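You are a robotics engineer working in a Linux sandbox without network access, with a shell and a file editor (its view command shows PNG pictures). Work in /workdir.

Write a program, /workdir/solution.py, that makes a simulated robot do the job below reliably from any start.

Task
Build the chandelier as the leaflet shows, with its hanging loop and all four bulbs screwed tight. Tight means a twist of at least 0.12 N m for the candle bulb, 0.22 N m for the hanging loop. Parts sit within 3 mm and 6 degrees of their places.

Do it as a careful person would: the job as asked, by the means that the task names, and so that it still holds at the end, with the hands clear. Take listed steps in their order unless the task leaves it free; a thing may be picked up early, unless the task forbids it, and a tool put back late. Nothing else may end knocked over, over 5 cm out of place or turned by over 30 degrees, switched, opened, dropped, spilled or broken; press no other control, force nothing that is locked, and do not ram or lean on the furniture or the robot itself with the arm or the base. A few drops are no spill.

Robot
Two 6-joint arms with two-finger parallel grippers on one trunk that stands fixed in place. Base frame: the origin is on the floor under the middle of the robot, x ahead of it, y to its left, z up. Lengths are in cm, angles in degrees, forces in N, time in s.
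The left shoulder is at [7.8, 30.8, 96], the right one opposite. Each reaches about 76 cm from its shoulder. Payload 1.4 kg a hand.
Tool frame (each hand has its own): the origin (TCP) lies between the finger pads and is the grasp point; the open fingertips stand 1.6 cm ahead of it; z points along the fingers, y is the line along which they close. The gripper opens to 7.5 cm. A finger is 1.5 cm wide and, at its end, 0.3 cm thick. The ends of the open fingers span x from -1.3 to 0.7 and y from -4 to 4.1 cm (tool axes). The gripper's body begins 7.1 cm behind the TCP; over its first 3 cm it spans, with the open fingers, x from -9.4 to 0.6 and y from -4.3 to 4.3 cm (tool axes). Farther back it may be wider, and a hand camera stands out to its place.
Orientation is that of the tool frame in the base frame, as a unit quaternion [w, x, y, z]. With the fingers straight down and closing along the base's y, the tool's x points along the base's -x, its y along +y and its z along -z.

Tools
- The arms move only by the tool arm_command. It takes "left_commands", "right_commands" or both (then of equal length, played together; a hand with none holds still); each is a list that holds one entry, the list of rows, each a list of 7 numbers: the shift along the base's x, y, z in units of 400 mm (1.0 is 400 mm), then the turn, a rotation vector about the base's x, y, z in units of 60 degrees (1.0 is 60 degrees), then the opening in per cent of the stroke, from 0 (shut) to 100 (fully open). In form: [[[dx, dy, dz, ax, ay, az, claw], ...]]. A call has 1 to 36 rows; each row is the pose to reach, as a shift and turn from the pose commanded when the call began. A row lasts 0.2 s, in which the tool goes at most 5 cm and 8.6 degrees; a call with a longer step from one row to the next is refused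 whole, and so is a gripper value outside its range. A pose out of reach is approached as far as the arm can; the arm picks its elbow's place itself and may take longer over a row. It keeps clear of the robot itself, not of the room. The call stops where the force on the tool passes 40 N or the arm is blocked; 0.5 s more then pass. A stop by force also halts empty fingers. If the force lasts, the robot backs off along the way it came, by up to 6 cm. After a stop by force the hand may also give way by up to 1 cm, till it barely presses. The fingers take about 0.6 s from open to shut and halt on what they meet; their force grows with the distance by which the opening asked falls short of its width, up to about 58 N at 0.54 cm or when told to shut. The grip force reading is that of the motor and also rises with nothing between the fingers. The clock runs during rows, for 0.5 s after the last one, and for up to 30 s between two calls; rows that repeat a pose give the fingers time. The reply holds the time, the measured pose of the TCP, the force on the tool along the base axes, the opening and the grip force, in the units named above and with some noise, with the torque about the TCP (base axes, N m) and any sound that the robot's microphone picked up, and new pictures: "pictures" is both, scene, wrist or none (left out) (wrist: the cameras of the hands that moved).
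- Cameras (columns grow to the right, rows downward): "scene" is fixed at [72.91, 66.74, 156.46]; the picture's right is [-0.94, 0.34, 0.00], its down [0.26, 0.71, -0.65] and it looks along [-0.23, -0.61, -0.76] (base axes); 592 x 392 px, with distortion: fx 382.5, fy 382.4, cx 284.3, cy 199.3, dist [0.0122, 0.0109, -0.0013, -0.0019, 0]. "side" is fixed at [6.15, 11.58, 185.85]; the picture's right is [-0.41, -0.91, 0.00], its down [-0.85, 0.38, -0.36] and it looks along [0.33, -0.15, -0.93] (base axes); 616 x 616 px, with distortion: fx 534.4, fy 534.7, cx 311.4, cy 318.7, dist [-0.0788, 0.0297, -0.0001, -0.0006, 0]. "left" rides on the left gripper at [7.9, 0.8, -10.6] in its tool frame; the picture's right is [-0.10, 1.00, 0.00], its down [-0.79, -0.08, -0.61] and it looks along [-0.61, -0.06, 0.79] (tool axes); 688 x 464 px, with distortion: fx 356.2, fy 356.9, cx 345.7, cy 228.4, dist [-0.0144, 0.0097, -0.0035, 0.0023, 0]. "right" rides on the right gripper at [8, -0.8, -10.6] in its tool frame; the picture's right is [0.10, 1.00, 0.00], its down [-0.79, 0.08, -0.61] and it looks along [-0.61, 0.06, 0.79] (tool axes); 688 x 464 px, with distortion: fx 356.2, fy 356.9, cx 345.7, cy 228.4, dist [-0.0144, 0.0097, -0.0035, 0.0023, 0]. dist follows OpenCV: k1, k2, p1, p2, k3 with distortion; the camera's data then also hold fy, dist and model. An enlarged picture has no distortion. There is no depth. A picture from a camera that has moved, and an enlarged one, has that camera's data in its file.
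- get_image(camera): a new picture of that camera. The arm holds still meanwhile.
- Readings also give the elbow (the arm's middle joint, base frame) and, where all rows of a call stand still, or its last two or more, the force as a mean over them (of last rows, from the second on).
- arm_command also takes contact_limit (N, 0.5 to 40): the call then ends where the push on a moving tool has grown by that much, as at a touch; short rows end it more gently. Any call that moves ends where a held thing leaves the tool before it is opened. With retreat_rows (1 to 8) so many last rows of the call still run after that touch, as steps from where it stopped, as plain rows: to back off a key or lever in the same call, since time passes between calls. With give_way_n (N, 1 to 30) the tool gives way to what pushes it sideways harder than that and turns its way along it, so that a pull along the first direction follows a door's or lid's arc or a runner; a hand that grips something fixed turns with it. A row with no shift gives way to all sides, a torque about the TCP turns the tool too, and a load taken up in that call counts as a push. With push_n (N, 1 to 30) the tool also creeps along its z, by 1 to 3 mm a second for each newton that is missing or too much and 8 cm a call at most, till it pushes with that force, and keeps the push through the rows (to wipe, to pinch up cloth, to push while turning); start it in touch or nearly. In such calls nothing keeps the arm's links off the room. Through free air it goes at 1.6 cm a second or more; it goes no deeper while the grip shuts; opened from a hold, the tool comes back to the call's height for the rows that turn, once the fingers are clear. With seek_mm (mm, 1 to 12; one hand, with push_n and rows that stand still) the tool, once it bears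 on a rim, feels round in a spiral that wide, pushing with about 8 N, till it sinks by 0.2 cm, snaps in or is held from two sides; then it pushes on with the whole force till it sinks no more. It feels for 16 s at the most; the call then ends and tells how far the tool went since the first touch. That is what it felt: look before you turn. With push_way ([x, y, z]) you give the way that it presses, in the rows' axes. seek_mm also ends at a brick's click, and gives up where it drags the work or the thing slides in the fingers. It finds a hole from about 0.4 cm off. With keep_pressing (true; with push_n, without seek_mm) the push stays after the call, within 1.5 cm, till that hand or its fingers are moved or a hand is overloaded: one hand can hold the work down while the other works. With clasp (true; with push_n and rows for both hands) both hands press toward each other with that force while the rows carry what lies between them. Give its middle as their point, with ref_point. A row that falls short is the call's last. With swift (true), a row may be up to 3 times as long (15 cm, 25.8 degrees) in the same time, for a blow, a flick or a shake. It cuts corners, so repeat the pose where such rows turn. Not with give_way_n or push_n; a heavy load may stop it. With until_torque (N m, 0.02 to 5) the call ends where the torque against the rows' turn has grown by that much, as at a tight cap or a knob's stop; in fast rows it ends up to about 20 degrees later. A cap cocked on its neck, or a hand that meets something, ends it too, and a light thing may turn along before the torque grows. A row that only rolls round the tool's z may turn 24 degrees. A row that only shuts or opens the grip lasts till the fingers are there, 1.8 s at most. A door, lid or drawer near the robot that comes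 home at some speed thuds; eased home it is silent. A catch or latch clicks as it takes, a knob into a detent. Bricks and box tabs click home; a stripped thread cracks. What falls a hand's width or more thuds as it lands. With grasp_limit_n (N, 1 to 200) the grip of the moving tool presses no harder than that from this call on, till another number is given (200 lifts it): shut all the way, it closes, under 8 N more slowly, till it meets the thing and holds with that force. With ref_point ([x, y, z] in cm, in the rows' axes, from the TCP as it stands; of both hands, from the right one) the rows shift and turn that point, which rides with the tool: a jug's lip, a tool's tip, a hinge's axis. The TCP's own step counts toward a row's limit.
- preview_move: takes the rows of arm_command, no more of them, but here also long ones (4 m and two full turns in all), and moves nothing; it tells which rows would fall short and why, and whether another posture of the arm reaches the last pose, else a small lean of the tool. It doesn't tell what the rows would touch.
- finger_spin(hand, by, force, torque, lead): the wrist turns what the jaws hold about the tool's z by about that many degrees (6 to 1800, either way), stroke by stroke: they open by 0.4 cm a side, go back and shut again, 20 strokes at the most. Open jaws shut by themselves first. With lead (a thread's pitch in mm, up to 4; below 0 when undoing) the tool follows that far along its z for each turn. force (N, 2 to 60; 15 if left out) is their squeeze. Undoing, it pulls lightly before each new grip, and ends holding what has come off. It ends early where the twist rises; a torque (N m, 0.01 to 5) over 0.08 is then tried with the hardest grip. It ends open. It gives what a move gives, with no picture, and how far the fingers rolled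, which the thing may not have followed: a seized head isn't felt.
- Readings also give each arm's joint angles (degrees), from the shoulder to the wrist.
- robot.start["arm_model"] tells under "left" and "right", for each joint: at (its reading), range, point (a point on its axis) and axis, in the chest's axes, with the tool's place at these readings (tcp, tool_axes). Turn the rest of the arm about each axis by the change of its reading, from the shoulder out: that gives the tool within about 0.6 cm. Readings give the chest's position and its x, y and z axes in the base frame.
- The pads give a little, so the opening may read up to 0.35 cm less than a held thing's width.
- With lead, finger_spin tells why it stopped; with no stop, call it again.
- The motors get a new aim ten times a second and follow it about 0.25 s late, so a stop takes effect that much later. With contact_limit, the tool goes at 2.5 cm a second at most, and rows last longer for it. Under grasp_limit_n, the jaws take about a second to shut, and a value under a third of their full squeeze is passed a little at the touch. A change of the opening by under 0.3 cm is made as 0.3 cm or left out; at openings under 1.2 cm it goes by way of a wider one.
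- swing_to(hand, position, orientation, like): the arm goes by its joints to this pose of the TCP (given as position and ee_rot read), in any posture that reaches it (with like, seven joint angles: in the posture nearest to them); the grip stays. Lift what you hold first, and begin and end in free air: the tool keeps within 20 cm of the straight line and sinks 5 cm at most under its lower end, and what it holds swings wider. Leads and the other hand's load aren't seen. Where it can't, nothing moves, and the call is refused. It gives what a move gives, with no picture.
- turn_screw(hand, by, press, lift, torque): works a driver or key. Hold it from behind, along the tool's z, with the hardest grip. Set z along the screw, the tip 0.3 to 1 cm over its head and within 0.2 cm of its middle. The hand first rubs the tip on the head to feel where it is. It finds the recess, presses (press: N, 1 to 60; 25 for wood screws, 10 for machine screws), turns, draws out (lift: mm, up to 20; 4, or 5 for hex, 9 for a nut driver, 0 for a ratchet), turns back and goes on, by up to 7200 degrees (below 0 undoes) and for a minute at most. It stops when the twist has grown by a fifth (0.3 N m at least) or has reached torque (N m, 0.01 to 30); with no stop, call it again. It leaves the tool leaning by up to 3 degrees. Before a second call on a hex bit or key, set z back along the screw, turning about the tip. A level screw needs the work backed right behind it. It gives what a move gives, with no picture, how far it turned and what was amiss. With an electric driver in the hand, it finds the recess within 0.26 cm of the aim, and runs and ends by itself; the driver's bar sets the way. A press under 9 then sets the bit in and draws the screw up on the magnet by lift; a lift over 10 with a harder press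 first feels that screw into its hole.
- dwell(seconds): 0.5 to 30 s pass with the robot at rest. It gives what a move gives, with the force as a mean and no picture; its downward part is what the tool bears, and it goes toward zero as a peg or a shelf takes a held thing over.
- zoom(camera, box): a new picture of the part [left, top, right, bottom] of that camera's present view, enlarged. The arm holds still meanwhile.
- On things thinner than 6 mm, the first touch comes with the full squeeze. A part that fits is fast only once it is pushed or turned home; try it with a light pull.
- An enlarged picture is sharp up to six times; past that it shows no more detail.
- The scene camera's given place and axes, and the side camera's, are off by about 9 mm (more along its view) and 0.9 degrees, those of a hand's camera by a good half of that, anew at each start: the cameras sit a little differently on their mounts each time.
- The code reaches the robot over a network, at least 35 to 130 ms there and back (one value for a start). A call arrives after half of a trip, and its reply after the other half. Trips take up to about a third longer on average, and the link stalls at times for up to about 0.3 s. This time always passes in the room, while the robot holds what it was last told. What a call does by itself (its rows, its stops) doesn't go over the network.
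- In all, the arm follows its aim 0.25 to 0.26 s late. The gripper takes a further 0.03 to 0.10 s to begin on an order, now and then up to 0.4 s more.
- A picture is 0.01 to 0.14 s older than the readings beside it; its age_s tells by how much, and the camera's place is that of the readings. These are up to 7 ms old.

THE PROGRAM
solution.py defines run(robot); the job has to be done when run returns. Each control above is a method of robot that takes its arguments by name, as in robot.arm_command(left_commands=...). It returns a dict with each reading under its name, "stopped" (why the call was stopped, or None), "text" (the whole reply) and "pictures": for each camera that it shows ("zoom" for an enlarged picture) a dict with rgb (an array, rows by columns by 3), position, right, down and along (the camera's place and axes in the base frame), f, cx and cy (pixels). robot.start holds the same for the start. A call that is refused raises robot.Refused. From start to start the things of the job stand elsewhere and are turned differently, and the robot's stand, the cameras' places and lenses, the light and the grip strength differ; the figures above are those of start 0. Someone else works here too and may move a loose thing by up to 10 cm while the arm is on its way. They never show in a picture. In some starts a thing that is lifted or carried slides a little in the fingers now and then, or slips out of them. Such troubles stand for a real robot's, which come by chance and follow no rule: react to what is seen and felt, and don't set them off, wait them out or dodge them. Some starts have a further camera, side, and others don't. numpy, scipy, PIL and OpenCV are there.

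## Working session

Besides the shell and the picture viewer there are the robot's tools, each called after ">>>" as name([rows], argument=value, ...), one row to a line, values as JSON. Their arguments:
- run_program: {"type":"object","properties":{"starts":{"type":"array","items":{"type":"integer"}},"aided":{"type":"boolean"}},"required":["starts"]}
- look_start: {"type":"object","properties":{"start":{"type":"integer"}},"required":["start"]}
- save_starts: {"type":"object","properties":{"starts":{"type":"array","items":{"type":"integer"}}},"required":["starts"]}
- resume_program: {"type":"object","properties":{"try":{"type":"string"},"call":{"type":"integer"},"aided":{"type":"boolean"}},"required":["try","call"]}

Start 0 reads:
t: 0.0
left_position: [28.77, 42.59, 97.1]
left_ee_rot: [0.0, -0.001, 1.0, 0.005]
left_force: [-0.3, 0.5, 0.3]
left_torque: [0.0, -0.02, -0.02]
left_opening: 7.5
left_grasp_force: 0.0
left_joint angles: [-24.6, 5.7, 0.0, 100.6, 73.4, 90.5, -24.5]
left_elbow: [10.19, 31.9, 122.28]
right_position: [23.23, -49.49, 101.04]
right_ee_rot: [-0.001, 0.003, 1.0, -0.006]
right_force: [0.2, -0.4, -0.1]
right_torque: [-0.04, 0.0, -0.01]
right_opening: 7.5
right_grasp_force: 0.1
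right_joint angles: [-41.7, 4.1, 0.0, 93.4, 82.1, 90.6, -41.5]
right_elbow: [8.89, -32.59, 122.31]
chest position: [-0.0, -0.01, 96.0]
chest axes: [[1.0, -0.0002, 0.0], [0.0002, 1.0, 0.0], [0.0, 0.0, 1.0]]
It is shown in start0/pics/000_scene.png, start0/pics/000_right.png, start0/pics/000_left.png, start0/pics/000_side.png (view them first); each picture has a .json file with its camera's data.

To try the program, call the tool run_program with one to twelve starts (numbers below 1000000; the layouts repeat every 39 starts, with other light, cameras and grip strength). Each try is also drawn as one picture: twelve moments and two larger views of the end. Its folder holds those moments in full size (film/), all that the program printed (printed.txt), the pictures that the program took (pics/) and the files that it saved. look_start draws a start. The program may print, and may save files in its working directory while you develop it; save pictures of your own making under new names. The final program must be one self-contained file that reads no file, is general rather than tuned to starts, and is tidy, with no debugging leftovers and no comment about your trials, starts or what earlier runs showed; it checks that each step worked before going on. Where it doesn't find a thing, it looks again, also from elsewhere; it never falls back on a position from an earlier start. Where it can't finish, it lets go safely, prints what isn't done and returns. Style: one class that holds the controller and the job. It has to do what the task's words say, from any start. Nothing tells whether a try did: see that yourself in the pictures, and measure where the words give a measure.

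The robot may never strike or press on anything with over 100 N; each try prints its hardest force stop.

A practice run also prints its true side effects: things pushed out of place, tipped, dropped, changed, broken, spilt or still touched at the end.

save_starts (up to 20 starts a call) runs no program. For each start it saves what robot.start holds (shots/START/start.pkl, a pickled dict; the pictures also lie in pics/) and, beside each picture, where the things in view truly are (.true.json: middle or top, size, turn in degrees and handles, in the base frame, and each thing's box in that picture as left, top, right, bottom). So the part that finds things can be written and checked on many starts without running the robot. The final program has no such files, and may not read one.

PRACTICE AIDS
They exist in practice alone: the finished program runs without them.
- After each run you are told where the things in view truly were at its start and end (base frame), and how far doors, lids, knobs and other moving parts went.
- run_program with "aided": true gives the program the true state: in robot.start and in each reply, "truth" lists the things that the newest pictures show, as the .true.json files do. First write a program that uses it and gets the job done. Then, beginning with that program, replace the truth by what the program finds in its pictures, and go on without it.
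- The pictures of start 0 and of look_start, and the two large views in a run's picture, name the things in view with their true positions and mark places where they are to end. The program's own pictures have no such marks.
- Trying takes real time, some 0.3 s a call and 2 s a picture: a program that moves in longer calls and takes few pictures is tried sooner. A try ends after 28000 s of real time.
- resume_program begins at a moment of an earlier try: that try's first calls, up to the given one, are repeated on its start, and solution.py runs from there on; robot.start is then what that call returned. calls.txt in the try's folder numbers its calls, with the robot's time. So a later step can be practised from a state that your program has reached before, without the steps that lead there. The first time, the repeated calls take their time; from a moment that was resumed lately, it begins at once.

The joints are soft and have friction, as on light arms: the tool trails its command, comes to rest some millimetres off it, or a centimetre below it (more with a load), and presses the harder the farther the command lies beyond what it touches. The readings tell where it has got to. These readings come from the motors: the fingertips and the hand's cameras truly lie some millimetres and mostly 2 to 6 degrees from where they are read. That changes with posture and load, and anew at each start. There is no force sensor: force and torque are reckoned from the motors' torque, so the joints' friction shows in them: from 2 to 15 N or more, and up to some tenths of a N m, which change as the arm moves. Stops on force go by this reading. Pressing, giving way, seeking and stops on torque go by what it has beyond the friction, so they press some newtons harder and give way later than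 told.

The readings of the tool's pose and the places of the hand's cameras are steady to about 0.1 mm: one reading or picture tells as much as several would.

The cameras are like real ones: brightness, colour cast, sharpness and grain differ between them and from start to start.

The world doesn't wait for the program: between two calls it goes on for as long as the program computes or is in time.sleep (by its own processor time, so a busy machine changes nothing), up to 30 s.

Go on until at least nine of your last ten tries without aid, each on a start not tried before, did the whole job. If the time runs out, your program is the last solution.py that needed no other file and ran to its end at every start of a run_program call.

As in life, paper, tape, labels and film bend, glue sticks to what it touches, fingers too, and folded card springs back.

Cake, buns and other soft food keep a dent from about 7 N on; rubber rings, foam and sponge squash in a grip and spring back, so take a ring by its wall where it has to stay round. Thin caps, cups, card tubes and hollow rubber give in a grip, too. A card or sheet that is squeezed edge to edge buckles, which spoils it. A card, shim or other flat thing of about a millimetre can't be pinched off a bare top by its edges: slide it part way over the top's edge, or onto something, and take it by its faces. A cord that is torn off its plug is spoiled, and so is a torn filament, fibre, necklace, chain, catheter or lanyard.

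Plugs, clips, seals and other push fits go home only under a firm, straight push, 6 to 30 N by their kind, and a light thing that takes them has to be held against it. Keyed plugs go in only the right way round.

```bash
cd /workdir; ls -laR . | head -50; for f in start0/pics/*.json; do echo $f; cat $f; echo; done; nproc; free -g; python3 -c "import cv2, scipy, numpy; print(cv2.__version__, scipy.__version__, numpy.__version__)"; pip list 2>/dev/null
```

```text
.:
total 16
drwxr-xr-x  4 agent agent 4096 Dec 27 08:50 .
drwxr-xr-x 22 root  root  4096 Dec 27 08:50 ..
drwxr-xr-x  2 agent agent 4096 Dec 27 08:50 pics
drwxr-xr-x  3 agent agent 4096 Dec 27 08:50 start0

./pics:
total 8
drwxr-xr-x 2 agent agent 4096 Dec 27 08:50 .
drwxr-xr-x 4 agent agent 4096 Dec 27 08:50 ..

./start0:
total 12
drwxr-xr-x 3 agent agent 4096 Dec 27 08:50 .
drwxr-xr-x 4 agent agent 4096 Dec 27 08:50 ..
drwxr-xr-x 2 agent agent 4096 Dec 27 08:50 pics

./start0/pics:
total 1568
drwxr-xr-x 2 agent agent   4096 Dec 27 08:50 .
drwxr-xr-x 3 agent agent   4096 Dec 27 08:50 ..
-rw-r--r-- 1 agent agent    275 Jan  1  1970 000_left.json
-rw-r--r-- 1 agent agent 382373 Jan  1  1970 000_left.png
-rw-r--r-- 1 agent agent    275 Jan  1  1970 000_right.json
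-rw-r--r-- 1 agent agent 382963 Jan  1  1970 000_right.png
-rw-r--r-- 1 agent agent    275 Jan  1  1970 000_scene.json
-rw-r--r-- 1 agent agent 320933 Jan  1  1970 000_scene.png
-rw-r--r-- 1 agent agent    276 Jan  1  1970 000_side.json
-rw-r--r-- 1 agent agent 484151 Jan  1  1970 000_side.png
start0/pics/000_left.json
{"position": [20.73, 43.24, 107.76], "right": [0.0967, 0.9953, 0.0119], "down": [0.787, -0.0838, 0.6113], "along": [0.6094, -0.0498, -0.7914], "f": 356.2, "cx": 345.7, "cy": 228.4, "fy": 356.9, "dist": [-0.0144, 0.0097, -0.0035, 0.0023, 0], "model": "radial", "age_s": 0.133}
start0/pics/000_right.json
{"position": [15.21, -50.13, 111.69], "right": [-0.0922, 0.9956, -0.0106], "down": [0.7881, 0.0795, 0.6104], "along": [0.6086, 0.048, -0.792], "f": 356.2, "cx": 345.7, "cy": 228.4, "fy": 356.9, "dist": [-0.0144, 0.0097, -0.0035, 0.0023, 0], "model": "radial", "age_s": 0.103}
start0/pics/000_scene.json
{"position": [72.91, 66.74, 156.46], "right": [-0.9387, 0.3449, 0.0], "down": [0.2613, 0.7111, -0.6527], "along": [-0.2251, -0.6127, -0.7576], "f": 382.5, "cx": 284.3, "cy": 199.3, "fy": 382.4, "dist": [0.0122, 0.0109, -0.0013, -0.0019, 0], "model": "radial", "age_s": 0.125}
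start0/pics/000_side.json
{"position": [6.15, 11.58, 185.85], "right": [-0.4115, -0.9114, 0.0], "down": [-0.8505, 0.3839, -0.3596], "along": [0.3277, -0.1479, -0.9331], "f": 534.4, "cx": 311.4, "cy": 318.7, "fy": 534.7, "dist": [-0.0788, 0.0297, -0.0001, -0.0006, 0], "model": "radial", "age_s": 0.124}
2
               total        used        free      shared  buff/cache   available
Mem:               3           0           3           0           0           3
Swap:              0           0           0
4.12.0 1.16.1 2.3.5
```

View /workdir/start0/pics/000_scene.png

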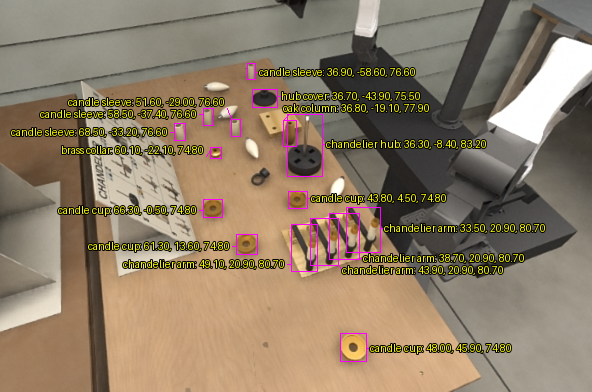

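View /workdir/start0/pics/000_side.png

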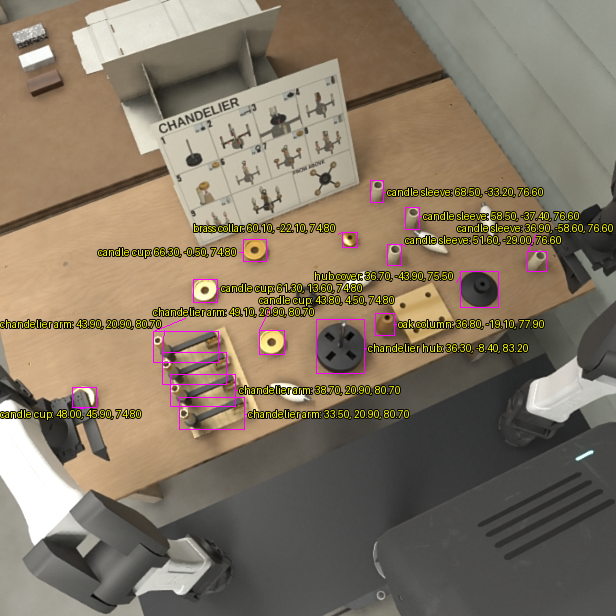

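View /workdir/start0/pics/000_left.png

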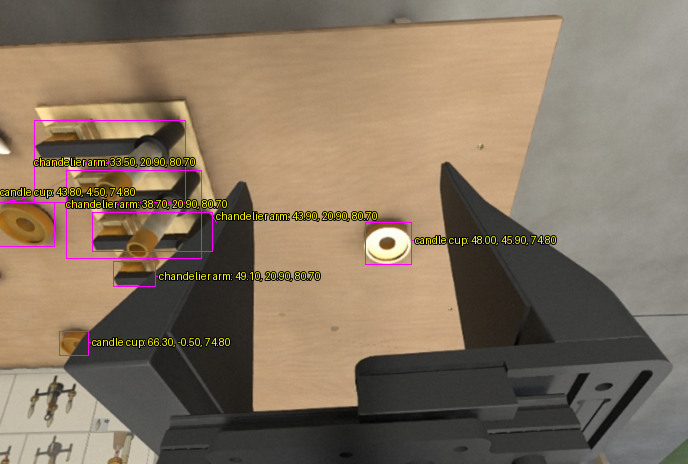

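View /workdir/start0/pics/000_right.png

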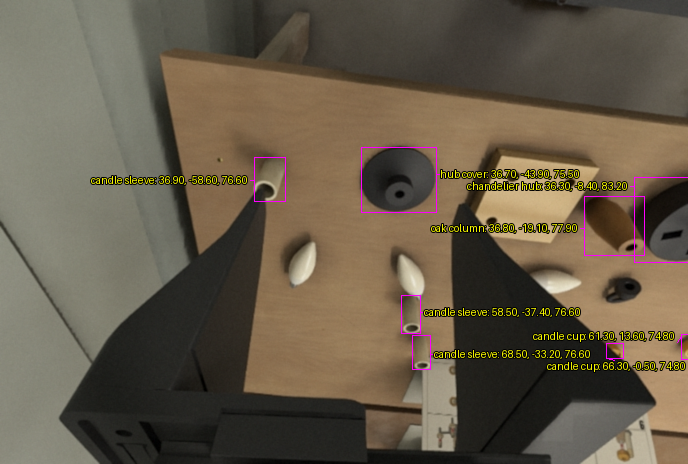

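>>> save_starts(starts=[0,1,2,3,4,5,6,7,8,9,10,11,12,13,14,15,16,17,18,19])

```text
shots/0: start.pkl, pics/000_scene.true.json, pics/000_right.true.json, pics/000_left.true.json, pics/000_side.true.json
shots/1: start.pkl, pics/000_scene.true.json, pics/000_right.true.json, pics/000_left.true.json, pics/000_side.true.json
shots/2: start.pkl, pics/000_scene.true.json, pics/000_right.true.json, pics/000_left.true.json, pics/000_side.true.json
shots/3: start.pkl, pics/000_scene.true.json, pics/000_right.true.json, pics/000_left.true.json, pics/000_side.true.json
shots/4: start.pkl, pics/000_scene.true.json, pics/000_right.true.json, pics/000_left.true.json, pics/000_side.true.json
shots/5: start.pkl, pics/000_scene.true.json, pics/000_right.true.json, pics/000_left.true.json, pics/000_side.true.json
shots/6: start.pkl, pics/000_scene.true.json, pics/000_right.true.json, pics/000_left.true.json, pics/000_side.true.json
shots/7: start.pkl, pics/000_scene.true.json, pics/000_right.true.json, pics/000_left.true.json, pics/000_side.true.json
shots/8: start.pkl, pics/000_scene.true.json, pics/000_right.true.json, pics/000_left.true.json, pics/000_side.true.json
shots/9: start.pkl, pics/000_scene.true.json, pics/000_right.true.json, pics/000_left.true.json, pics/000_side.true.json
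shots/10: start.pkl, pics/000_scene.true.json, pics/000_right.true.json, pics/000_left.true.json, pics/000_side.true.json
shots/11: start.pkl, pics/000_scene.true.json, pics/000_right.true.json, pics/000_left.true.json, pics/000_side.true.json
shots/12: start.pkl, pics/000_scene.true.json, pics/000_right.true.json, pics/000_left.true.json, pics/000_side.true.json
shots/13: start.pkl, pics/000_scene.true.json, pics/000_right.true.json, pics/000_left.true.json, pics/000_side.true.json
shots/14: start.pkl, pics/000_scene.true.json, pics/000_right.true.json, pics/000_left.true.json, pics/000_side.true.json
shots/15: start.pkl, pics/000_scene.true.json, pics/000_right.true.json, pics/000_left.true.json, pics/000_side.true.json
shots/16: start.pkl, pics/000_scene.true.json, pics/000_right.true.json, pics/000_left.true.json, pics/000_side.true.json
shots/17: start.pkl, pics/000_scene.true.json, pics/000_right.true.json, pics/000_left.true.json, pics/000_side.true.json
shots/18: start.pkl, pics/000_scene.true.json, pics/000_right.true.json, pics/000_left.true.json, pics/000_side.true.json
shots/19: start.pkl, pics/000_scene.true.json, pics/000_right.true.json, pics/000_left.true.json, pics/000_side.true.json
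```

```bash
cd /workdir; cat > solution.py <<'EOF'
def run(robot):
    print(robot.start.keys())
    print(robot.start['text'])
    print(robot.start['arm_model'])
    for t in robot.start.get('truth', []): print(t)
    for box in ([150,55,365,255],[155,110,255,190],[235,75,345,165],[170,160,270,240],[255,130,360,220],[140,320,260,440],[300,270,460,390],[330,170,560,320]):
        r = robot.zoom(camera='side', box=box)
    print(r['text'])
    r = robot.zoom(camera='scene', box=[270,180,400,290])
    r = robot.zoom(camera='scene', box=[200,70,340,200])
    r = robot.zoom(camera='left', box=[20,90,240,300])
    print(dir(robot))
EOF
```

```text
(no output)
```

>>> run_program(starts=[0], aided=true)

```text
start 0: the program ran to its end; ended at 1 s after 11 calls; force stops 0; side effects: none; picture: runs/002_start0/film.png
truly, at the start (base frame, cm): chandelier hub middle [36.3, -8.4, 83.2], turned 24.0 degrees; chandelier arm middle [33.5, 20.9, 80.7], turned 90.0 degrees; candle cup middle [61.3, 13.6, 74.8], turned -15.0 degrees; candle sleeve middle [68.5, -33.2, 76.6], turned -89.0 degrees; chandelier arm middle [38.7, 20.9, 80.7], turned 90.0 degrees; candle cup middle [48.0, 45.9, 74.8], turned 95.0 degrees; candle sleeve middle [51.6, -29.0, 76.6], turned -50.0 degrees; chandelier arm middle [43.9, 20.9, 80.7], turned 90.0 degrees; candle cup middle [66.3, -0.5, 74.8], turned 49.0 degrees; candle sleeve middle [36.9, -58.6, 76.6], turned -65.0 degrees; chandelier arm middle [49.1, 20.9, 80.7], turned 90.0 degrees; candle cup middle [43.8, 4.5, 74.8], turned -42.0 degrees; candle sleeve middle [58.5, -37.4, 76.6], turned 82.0 degrees; hub cover middle [36.7, -43.9, 75.5], turned -35.0 degrees; oak column middle [36.8, -19.1, 77.9], turned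 99.0 degrees; brass collar middle [60.1, -22.1, 74.8], turned 79.0 degrees
truly, at the end (base frame, cm): chandelier hub middle [36.3, -8.4, 83.2], turned 24.0 degrees; chandelier arm middle [33.5, 20.9, 80.7], turned 90.0 degrees; candle cup middle [61.3, 13.6, 74.8], turned -15.0 degrees; candle sleeve middle [68.5, -33.2, 76.6], turned -89.0 degrees; chandelier arm middle [38.7, 20.9, 80.7], turned 90.0 degrees; candle cup middle [48.0, 45.9, 74.8], turned 95.0 degrees; candle sleeve middle [51.6, -29.0, 76.6], turned -50.0 degrees; chandelier arm middle [43.9, 20.9, 80.7], turned 90.0 degrees; candle cup middle [66.3, -0.5, 74.8], turned 49.0 degrees; candle sleeve middle [36.9, -58.6, 76.6], turned -65.0 degrees; chandelier arm middle [49.1, 20.9, 80.7], turned 90.0 degrees; candle cup middle [43.8, 4.5, 74.8], turned -42.0 degrees; candle sleeve middle [58.5, -37.4, 76.6], turned 82.0 degrees; hub cover middle [36.7, -43.9, 75.5], turned -35.0 degrees; oak column middle [36.8, -19.1, 77.9], turned 99.0 degrees; brass collar middle [60.1, -22.1, 74.8], turned 79.0 degrees
name': 'chandelier arm', 'centre': [33.5, 20.9, 80.7], 'size': [11.9, 2.7, 12.2], 'yaw': 90.0, 'tilt': 0, 'foot_top_z': [74.6, 86.8]}
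{'name': 'candle cup', 'centre': [61.3, 13.6, 74.8], 'size': [5.4, 5.1, 1.7], 'yaw': -15.0, 'tilt': 0, 'foot_top_z': [74.0, 75.7]}
{'name': 'candle sleeve', 'centre': [68.5, -33.2, 76.6], 'size': [2.6, 2.4, 5.2], 'yaw': -89.0, 'tilt': 0, 'foot_top_z': [74.0, 79.2]}
{'name': 'chandelier arm', 'centre': [38.7, 20.9, 80.7], 'size': [11.9, 2.7, 12.2], 'yaw': 90.0, 'tilt': 0, 'foot_top_z': [74.6, 86.8]}
{'name': 'candle cup', 'centre': [48.0, 45.9, 74.8], 'size': [5.4, 5.1, 1.7], 'yaw': 95.0, 'tilt': 0, 'foot_top_z': [74.0, 75.7]}
{'name': 'candle sleeve', 'centre': [51.6, -29.0, 76.6], 'size': [2.6, 2.4, 5.2], 'yaw': -50.0, 'tilt': 0, 'foot_top_z': [74.0, 79.2]}
{'name': 'chandelier arm', 'centre': [43.9, 20.9, 80.7], 'size': [11.9, 2.7, 12.2], 'yaw': 90.0, 'tilt': 0, 'foot_top_z': [74.6, 86.8]}
{'name': 'candle cup', 'centre': [66.3, -0.5, 74.8], 'size': [5.4, 5.1, 1.7], 'yaw': 49.0, 'tilt': 0, 'foot_top_z': [74.0, 75.7]}
{'name': 'candle sleeve', 'centre': [36.9, -58.6, 76.6], 'size': [2.6, 2.4, 5.2], 'yaw': -65.0, 'tilt': 0, 'foot_top_z': [74.0, 79.2]}
{'name': 'chandelier arm', 'centre': [49.1, 20.9, 80.7], 'size': [11.9, 2.7, 12.2], 'yaw': 90.0, 'tilt': 0, 'foot_top_z': [74.6, 86.8]}
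{'name': 'candle cup', 'centre': [43.8, 4.5, 74.8], 'size': [5.4, 5.1, 1.7], 'yaw': -42.0, 'tilt': 0, 'foot_top_z': [74.0, 75.7]}
{'name': 'candle sleeve', 'centre': [58.5, -37.4, 76.6], 'size': [2.6, 2.4, 5.2], 'yaw': 82.0, 'tilt': 0, 'foot_top_z': [74.0, 79.2]}
{'name': 'hub cover', 'centre': [36.7, -43.9, 75.5], 'size': [9.0, 8.5, 3.0], 'yaw': -35.0, 'tilt': 0, 'foot_top_z': [74.0, 77.0]}
{'name': 'oak column', 'centre': [36.8, -19.1, 77.9], 'size': [3.8, 3.6, 7.8], 'yaw': 99.0, 'tilt': 0, 'foot_top_z': [74.0, 81.8]}
{'name': 'brass collar', 'centre': [60.1, -22.1, 74.8], 'size': [3.7, 3.5, 1.6], 'yaw': 79.0, 'tilt': 0, 'foot_top_z': [74.0, 75.6]}
2.61 times; it has an f, cx and cy of its own
['Refused', '__class__', '__delattr__', '__dict__', '__dir__', '__doc__', '__eq__', '__firstlineno__', '__format__', '__ge__', '__getattr__', '__getattribute__', '__getstate__', '__gt__', '__hash__', '__init__', '__init_subclass__', '__le__', '__lt__', '__module__', '__ne__', '__new__', '__reduce__', '__reduce_ex__', '__repr__', '__setattr__', '__sizeof__', '__static_attributes__', '__str__', '__subclasshook__', '__weakref__', '_answer', '_n', 'start']
```

```bash
cd /workdir; ls -R runs/002_start0; head -c 5000 runs/002_start0/printed.txt; cat shots/0/pics/000_side.true.json | head -c 1500; cat runs/002_start0/calls.txt
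```

```text
runs/002_start0:
calls.txt
film
film.png
pics
printed.txt
solution.py

runs/002_start0/film:
00_0s.png
01_0s.png
02_0s.png
03_0s.png
04_0s.png
05_0s.png
06_1s.png
07_1s.png
08_1s.png
09_1s.png
10_1s.png
11_1s.png

runs/002_start0/pics:
000_left.json
000_left.png
000_right.json
000_right.png
000_scene.json
000_scene.png
000_side.json
000_side.png
001_zoom.json
001_zoom.png
002_zoom.json
002_zoom.png
003_zoom.json
003_zoom.png
004_zoom.json
004_zoom.png
005_zoom.json
005_zoom.png
006_zoom.json
006_zoom.png
007_zoom.json
007_zoom.png
008_zoom.json
008_zoom.png
009_zoom.json
009_zoom.png
010_zoom.json
010_zoom.png
011_zoom.json
011_zoom.png
dict_keys(['stopped', 'text', 't', 'left_position', 'left_ee_rot', 'left_force', 'left_torque', 'left_opening', 'left_grasp_force', 'left_joint angles', 'left_elbow', 'right_position', 'right_ee_rot', 'right_force', 'right_torque', 'right_opening', 'right_grasp_force', 'right_joint angles', 'right_elbow', 'chest position', 'chest axes', 'truth', 'pictures', 'arm_model'])
t: 0.0
left_position: [28.77, 42.59, 97.1]
left_ee_rot: [0.0, -0.001, 1.0, 0.005]
left_force: [-0.3, 0.5, 0.3]
left_torque: [0.0, -0.02, -0.02]
left_opening: 7.5
left_grasp_force: 0.0
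left_joint angles: [-24.6, 5.7, 0.0, 100.6, 73.4, 90.5, -24.5]
left_elbow: [10.19, 31.9, 122.28]
right_position: [23.23, -49.49, 101.04]
right_ee_rot: [-0.001, 0.003, 1.0, -0.006]
right_force: [0.2, -0.4, -0.1]
right_torque: [-0.04, 0.0, -0.01]
right_opening: 7.5
right_grasp_force: 0.1
right_joint angles: [-41.7, 4.1, 0.0, 93.4, 82.1, 90.6, -41.5]
right_elbow: [8.89, -32.59, 122.31]
chest position: [-0.0, -0.01, 96.0]
chest axes: [[1.0, -0.0002, 0.0], [0.0002, 1.0, 0.0], [0.0, 0.0, 1.0]]
{'left': {'at': [-24.6, 5.73, 0.0, 100.6, 73.41, 90.53, -24.53], 'range': [[-148.0, 173.0], [-88.0, 118.0], [0.0, 0.0], [2.0, 175.0], [-88.0, 88.0], [2.0, 178.0], [-118.0, 118.0]], 'point': [[6.0, 30.0, -4.09], [7.82, 30.83, 0.0], [7.82, 30.83, 0.0], [10.22, 31.93, 26.27], [33.13, 42.42, 25.14], [36.75, 44.08, 17.75], [33.16, 42.47, 14.21]], 'axis': [[0.0, 0.0, -1.0], [-0.4163, 0.9092, 0.0], [0.0, 0.0, 0.0], [-0.4163, 0.9092, 0.0], [-0.4163, 0.9092, 0.0], [0.9092, 0.4163, 0.0045], [-0.0003, -0.0102, 0.9999]], 'slides': [False, False, False, False, False, False, False], 'tcp': [28.76, 42.6, 1.11], 'tool_axes': [[-1.0, -0.0012, -0.0003], [-0.0012, 0.9999, 0.0102], [0.0003, 0.0102, -0.9999]]}, 'right': {'at': [-41.74, 4.08, 0.0, 93.42, 82.07, 90.56, -41.46], 'range': [[-148.0, 173.0], [-88.0, 118.0], [0.0, 0.0], [2.0, 175.0], [-88.0, 88.0], [2.0, 178.0], [-118.0, 118.0]], 'point': [[6.0, -30.0, -4.09], [7.49, -31.33, 0.0], [7.49, -31.33, 0.0], [8.89, -32.58, 26.33], [27.6, -49.27, 29.08], [30.59, -51.94, 21.71], [27.64, -49.35, 18.15]], 'axis': [[0.0, 0.0, 1.0], [0.6657, 0.7462, 0.0], [0.0, 0.0, 0.0], [0.6657, 0.7462, 0.0], [0.6657, 0.7462, 0.0], [-0.7462, 0.6657, -0.0074], [-0.001, -0.0123, -0.9999]], 'slides': [False, False, False, False, False, False, False], 'tcp': [23.23, -49.49, 5.06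], 'tool_axes': [[-1.0, 0.0049, 0.0009], [0.0049, 0.9999, -0.0123], [-0.001, -0.0123, -0.9999]]}}
{'name': 'chandelier hub', 'centre': [36.3, -8.4, 83.2], 'size': [10.3, 10.3, 18.4], 'yaw': 24.0, 'tilt': 0, 'foot_top_z': [74.0, 92.4]}
{'name': 'chandelier arm', 'centre': [33.5, 20.9, 80.7], 'size': [11.9, 2.7, 12.2], 'yaw': 90.0, 'tilt': 0, 'foot_top_z': [74.6, 86.8]}
{'name': 'candle cup', 'centre': [61.3, 13.6, 74.8], 'size': [5.4, 5.1, 1.7], 'yaw': -15.0, 'tilt': 0, 'foot_top_z': [74.0, 75.7]}
{'name': 'candle sleeve', 'centre': [68.5, -33.2, 76.6], 'size': [2.6, 2.4, 5.2], 'yaw': -89.0, 'tilt': 0, 'foot_top_z': [74.0, 79.2]}
{'name': 'chandelier arm', 'centre': [38.7, 20.9, 80.7], 'size': [11.9, 2.7, 12.2], 'yaw': 90.0, 'tilt': 0, 'foot_top_z': [74.6, 86.8]}
{'name': 'candle cup', 'centre': [48.0, 45.9, 74.8], 'size': [5.4, 5.1, 1.7], 'yaw': 95.0, 'tilt': 0, 'foot_top_z': [74.0, 75.7]}
{'name': 'candle sleeve', 'centre': [51.6, -29.0, 76.6], 'size': [2.6, 2.4, 5.2], 'yaw': -50.0, 'tilt': 0, 'foot_top_z': [74.0, 79.2]}
{'name': 'chandelier arm', 'centre': [43.9, 20.9, 80.7], 'size': [11.9, 2.7, 12.2], 'yaw': 90.0, 'tilt': 0, 'foot_top_z': [74.6, 86.8]}
{'name': 'candle cup', 'centre': [66.3, -0.5, 74.8], 'size': [5.4, 5.1, 1.7], 'yaw': 49.0, 'tilt': 0, 'foot_top_z': [74.0, 75.7]}
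{'name': 'candle sleeve', 'centre': [36.9, -58.6, 76.6], 'size': [2.6, 2.4, 5.2], 'yaw': -65.0, 'tilt': 0, 'foot_top_z': [74.0, 79.2]}
{'name': 'chandelier arm', 'centre': [49.1, 20.9, 80.7], 'size': [11.9, 2.7, 12.2], 'yaw': 90.0, 'tilt': 0, 'foot_top_z': [74.6, 86.8]}
{'name': 'candle cup', 'centre': [43.8, 4.5, 74.8], 'size': [5.4, 5.1, 1.7], 'yaw': -42.0, 'tilt': 0, 'foot_top_z': [74.0, 75.7]}
{'name': 'candle sleeve', 'centre': [58.5, -37.4, 76.6], 'size': [2.6, 2.4, 5.2], 'yaw': 82.0, 'tilt': 0, 'foot_top_z': [74.0, 79.2]}
{'name': 'hub cover', 'centre': [36.7, -43.9, 75.5], 'size': [9.0, 8.5, 3.0], 'yaw': -35.0, 'tilt': 0, 'foot_top_z': [74.0, 77.0]}
{'name': 'oak column', 'centre': [36.8, -19.1, 77.9], 'size': [3.8, 3.6, 7.8], 'yaw': 99.0, 'tilt': 0, 'foot_top_z': [74.0, 81.8]}
{'name': 'brass collar', 'centre': [60.1, -22.1, 74.8], 'size': [3.7, 3.5, 1.6], 'yaw': 79.0, 'tilt': 0, 'foot_top_z': [74.0, 75.6]}
2.61 times; it has an f, cx and cy of its own
['Refused', '__class__', '__delattr__', '__dict__', '__dir__', '__doc__', '__eq__', '__firstlineno__', '__format__', '__ge__', '__getattr__', '__getattribute__', '__getstate__', '__gt__', '__hash__', '__init__', '__init_subclass__', '__le__', '__lt__', '__module__', '__ne__', '__new__', '__reduce__', '__reduce_ex__', '__repr__', '__setattr__', '__sizeof__', '_{"time_s": 0.0, "things": [{"name": "chandelier hub", "centre": [36.3, -8.4, 83.2], "size": [10.3, 10.3, 18.4], "yaw": 24.0, "tilt": 0, "foot_top_z": [74.0, 92.4], "box": [316, 319, 364, 373]}, {"name": "chandelier arm", "centre": [33.5, 20.9, 80.7], "size": [11.9, 2.7, 12.2], "yaw": 90.0, "tilt": 0, "foot_top_z": [74.6, 86.8], "box": [179, 397, 244, 429]}, {"name": "candle cup", "centre": [61.3, 13.6, 74.8], "size": [5.4, 5.1, 1.7], "yaw": -15.0, "tilt": 0,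 "foot_top_z": [74.0, 75.7], "box": [193, 279, 217, 302]}, {"name": "candle sleeve", "centre": [68.5, -33.2, 76.6], "size": [2.6, 2.4, 5.2], "yaw": -89.0, "tilt": 0, "foot_top_z": [74.0, 79.2], "box": [370, 180, 383, 202]}, {"name": "chandelier arm", "centre": [38.7, 20.9, 80.7], "size": [11.9, 2.7, 12.2], "yaw": 90.0, "tilt": 0, "foot_top_z": [74.6, 86.8], "box": [170, 374, 235, 406]}, {"name": "candle cup", "centre": [48.0, 45.9, 74.8], "size": [5.4, 5.1, 1.7], "yaw": 95.0, "tilt": 0, "foot_top_z": [74.0, 75.7], "box": [72, 387, 96, 407]}, {"name": "candle sleeve", "centre": [51.6, -29.0, 76.6], "size": [2.6, 2.4, 5.2], "yaw": -50.0, "tilt": 0, "foot_top_z": [74.0, 79.2], "box": [387, 244, 401, 265]}, {"name": "chandelier arm", "centre": [43.9, 20.9, 80.7], "size": [11.9, 2.7, 12.2], "yaw": 90.0, "tilt": 0, "foot_top_z": [74.6, 86.8], "box": [162, 352, 226, 384]}, {"name": "candle cup", "centre": [66.3, -0.5, 74.8], "size": [5.4, 5.1, 1.7], "yaw": 49.0, "tilt": 0, "foot_top_z": [74.0, 75.7], "box": [243, 239, 266, 261]},1 0.1 s zoom
2 0.1 s zoom
3 0.2 s zoom
4 0.3 s zoom
5 0.3 s zoom
6 0.4 s zoom
7 0.5 s zoom
8 0.5 s zoom
9 0.6 s zoom
10 0.6 s zoom
11 0.7 s zoom
```

View /workdir/runs/002_start0/pics/001_zoom.png

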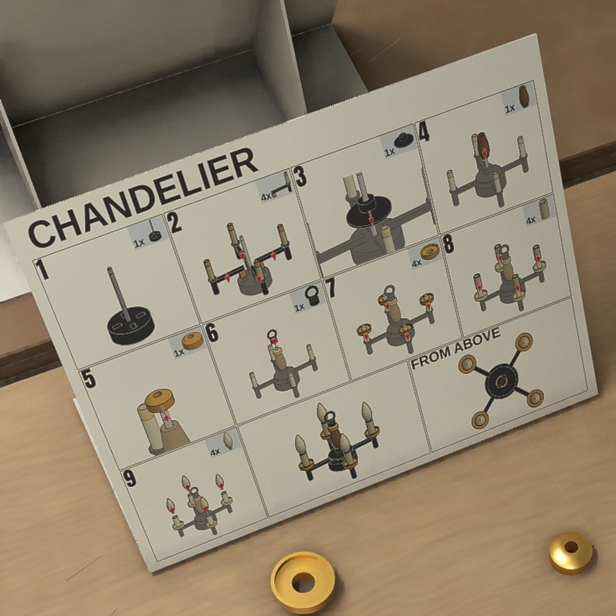

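View /workdir/runs/002_start0/pics/002_zoom.png

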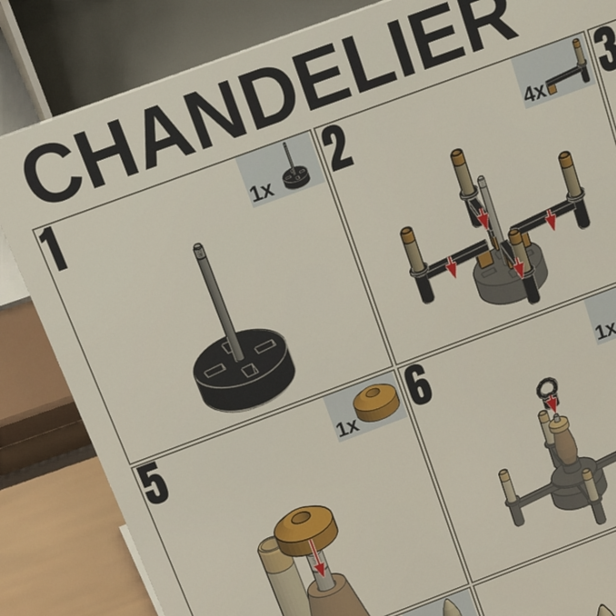

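View /workdir/runs/002_start0/pics/003_zoom.png

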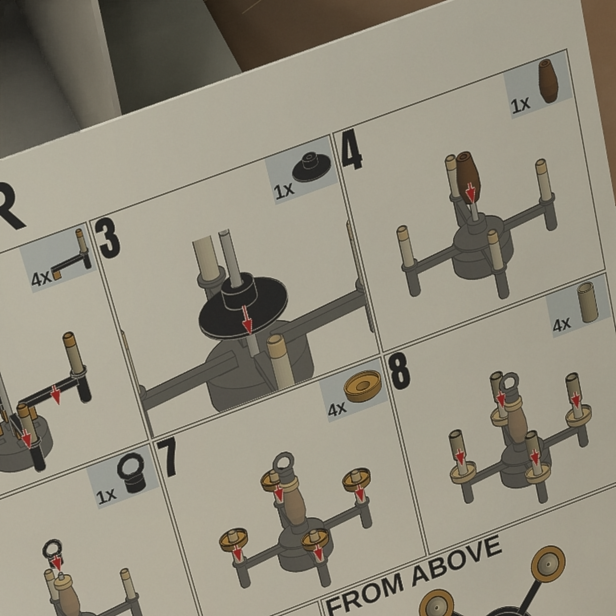

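View /workdir/runs/002_start0/pics/004_zoom.png

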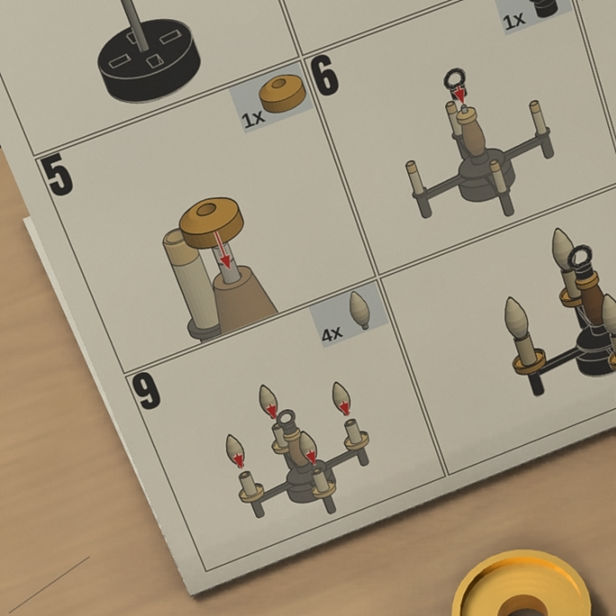

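View /workdir/runs/002_start0/pics/005_zoom.png

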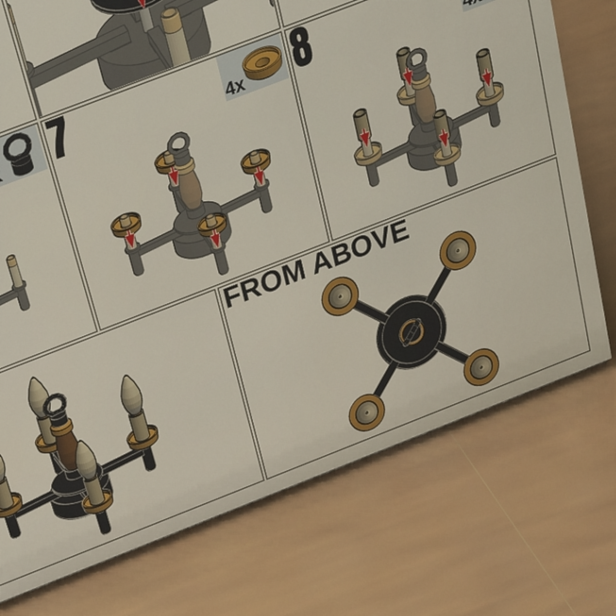

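View /workdir/runs/002_start0/pics/006_zoom.png

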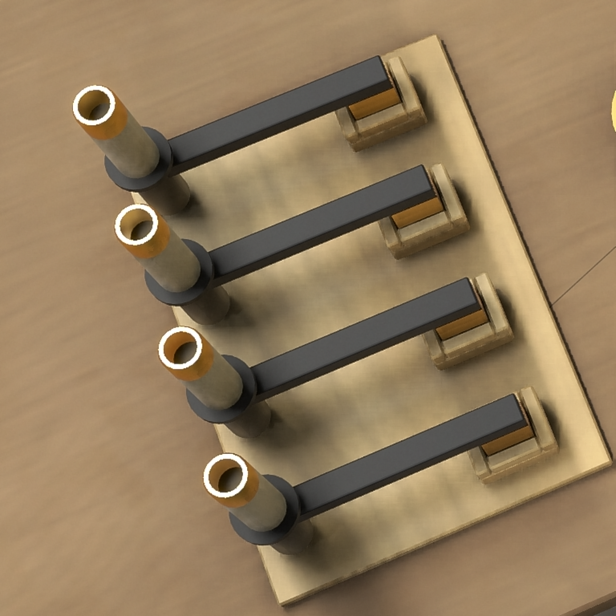

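View /workdir/runs/002_start0/pics/007_zoom.png

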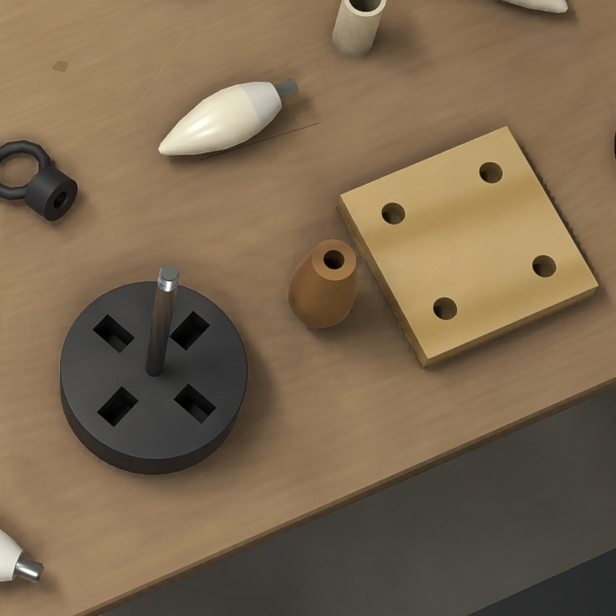

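View /workdir/runs/002_start0/pics/008_zoom.png

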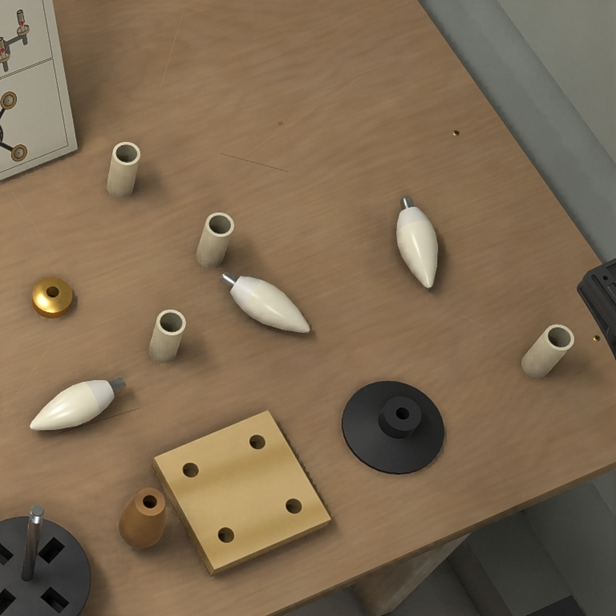

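View /workdir/runs/002_start0/pics/009_zoom.png

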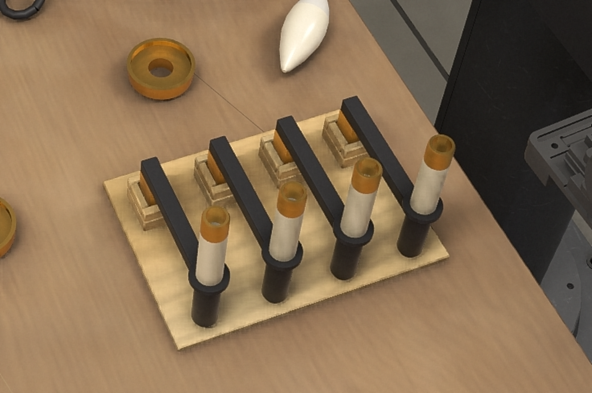

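View /workdir/runs/002_start0/pics/011_zoom.png

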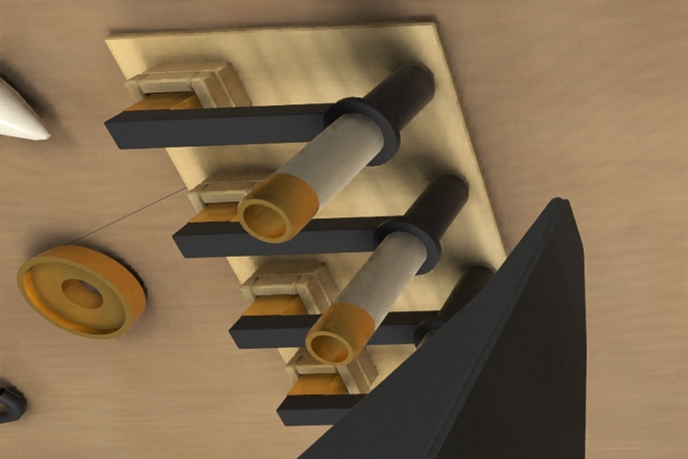

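>>> save_starts(starts=[39,40,41,42,43,44,45,46,47,48,49,50,51,52,53,54,55,56,57,58])

```text
shots/39: start.pkl, pics/000_scene.true.json, pics/000_right.true.json, pics/000_left.true.json, pics/000_side.true.json
shots/40: start.pkl, pics/000_scene.true.json, pics/000_right.true.json, pics/000_left.true.json, pics/000_side.true.json
shots/41: start.pkl, pics/000_scene.true.json, pics/000_right.true.json, pics/000_left.true.json, pics/000_side.true.json
shots/42: start.pkl, pics/000_scene.true.json, pics/000_right.true.json, pics/000_left.true.json, pics/000_side.true.json
shots/43: start.pkl, pics/000_scene.true.json, pics/000_right.true.json, pics/000_left.true.json, pics/000_side.true.json
shots/44: start.pkl, pics/000_scene.true.json, pics/000_right.true.json, pics/000_left.true.json, pics/000_side.true.json
shots/45: start.pkl, pics/000_scene.true.json, pics/000_right.true.json, pics/000_left.true.json, pics/000_side.true.json
shots/46: start.pkl, pics/000_scene.true.json, pics/000_right.true.json, pics/000_left.true.json, pics/000_side.true.json
shots/47: start.pkl, pics/000_scene.true.json, pics/000_right.true.json, pics/000_left.true.json, pics/000_side.true.json
shots/48: start.pkl, pics/000_scene.true.json, pics/000_right.true.json, pics/000_left.true.json, pics/000_side.true.json
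shots/49: start.pkl, pics/000_scene.true.json, pics/000_right.true.json, pics/000_left.true.json, pics/000_side.true.json
shots/50: start.pkl, pics/000_scene.true.json, pics/000_right.true.json, pics/000_left.true.json, pics/000_side.true.json
shots/51: start.pkl, pics/000_scene.true.json, pics/000_right.true.json, pics/000_left.true.json, pics/000_side.true.json
shots/52: start.pkl, pics/000_scene.true.json, pics/000_right.true.json, pics/000_left.true.json, pics/000_side.true.json
shots/53: start.pkl, pics/000_scene.true.json, pics/000_right.true.json, pics/000_left.true.json, pics/000_side.true.json
shots/54: start.pkl, pics/000_scene.true.json, pics/000_right.true.json, pics/000_left.true.json, pics/000_side.true.json
shots/55: start.pkl, pics/000_scene.true.json, pics/000_right.true.json, pics/000_left.true.json, pics/000_side.true.json
shots/56: start.pkl, pics/000_scene.true.json, pics/000_right.true.json, pics/000_left.true.json, pics/000_side.true.json
shots/57: start.pkl, pics/000_scene.true.json, pics/000_right.true.json, pics/000_left.true.json, pics/000_side.true.json
shots/58: start.pkl, pics/000_scene.true.json, pics/000_right.true.json, pics/000_left.true.json, pics/000_side.true.json
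```

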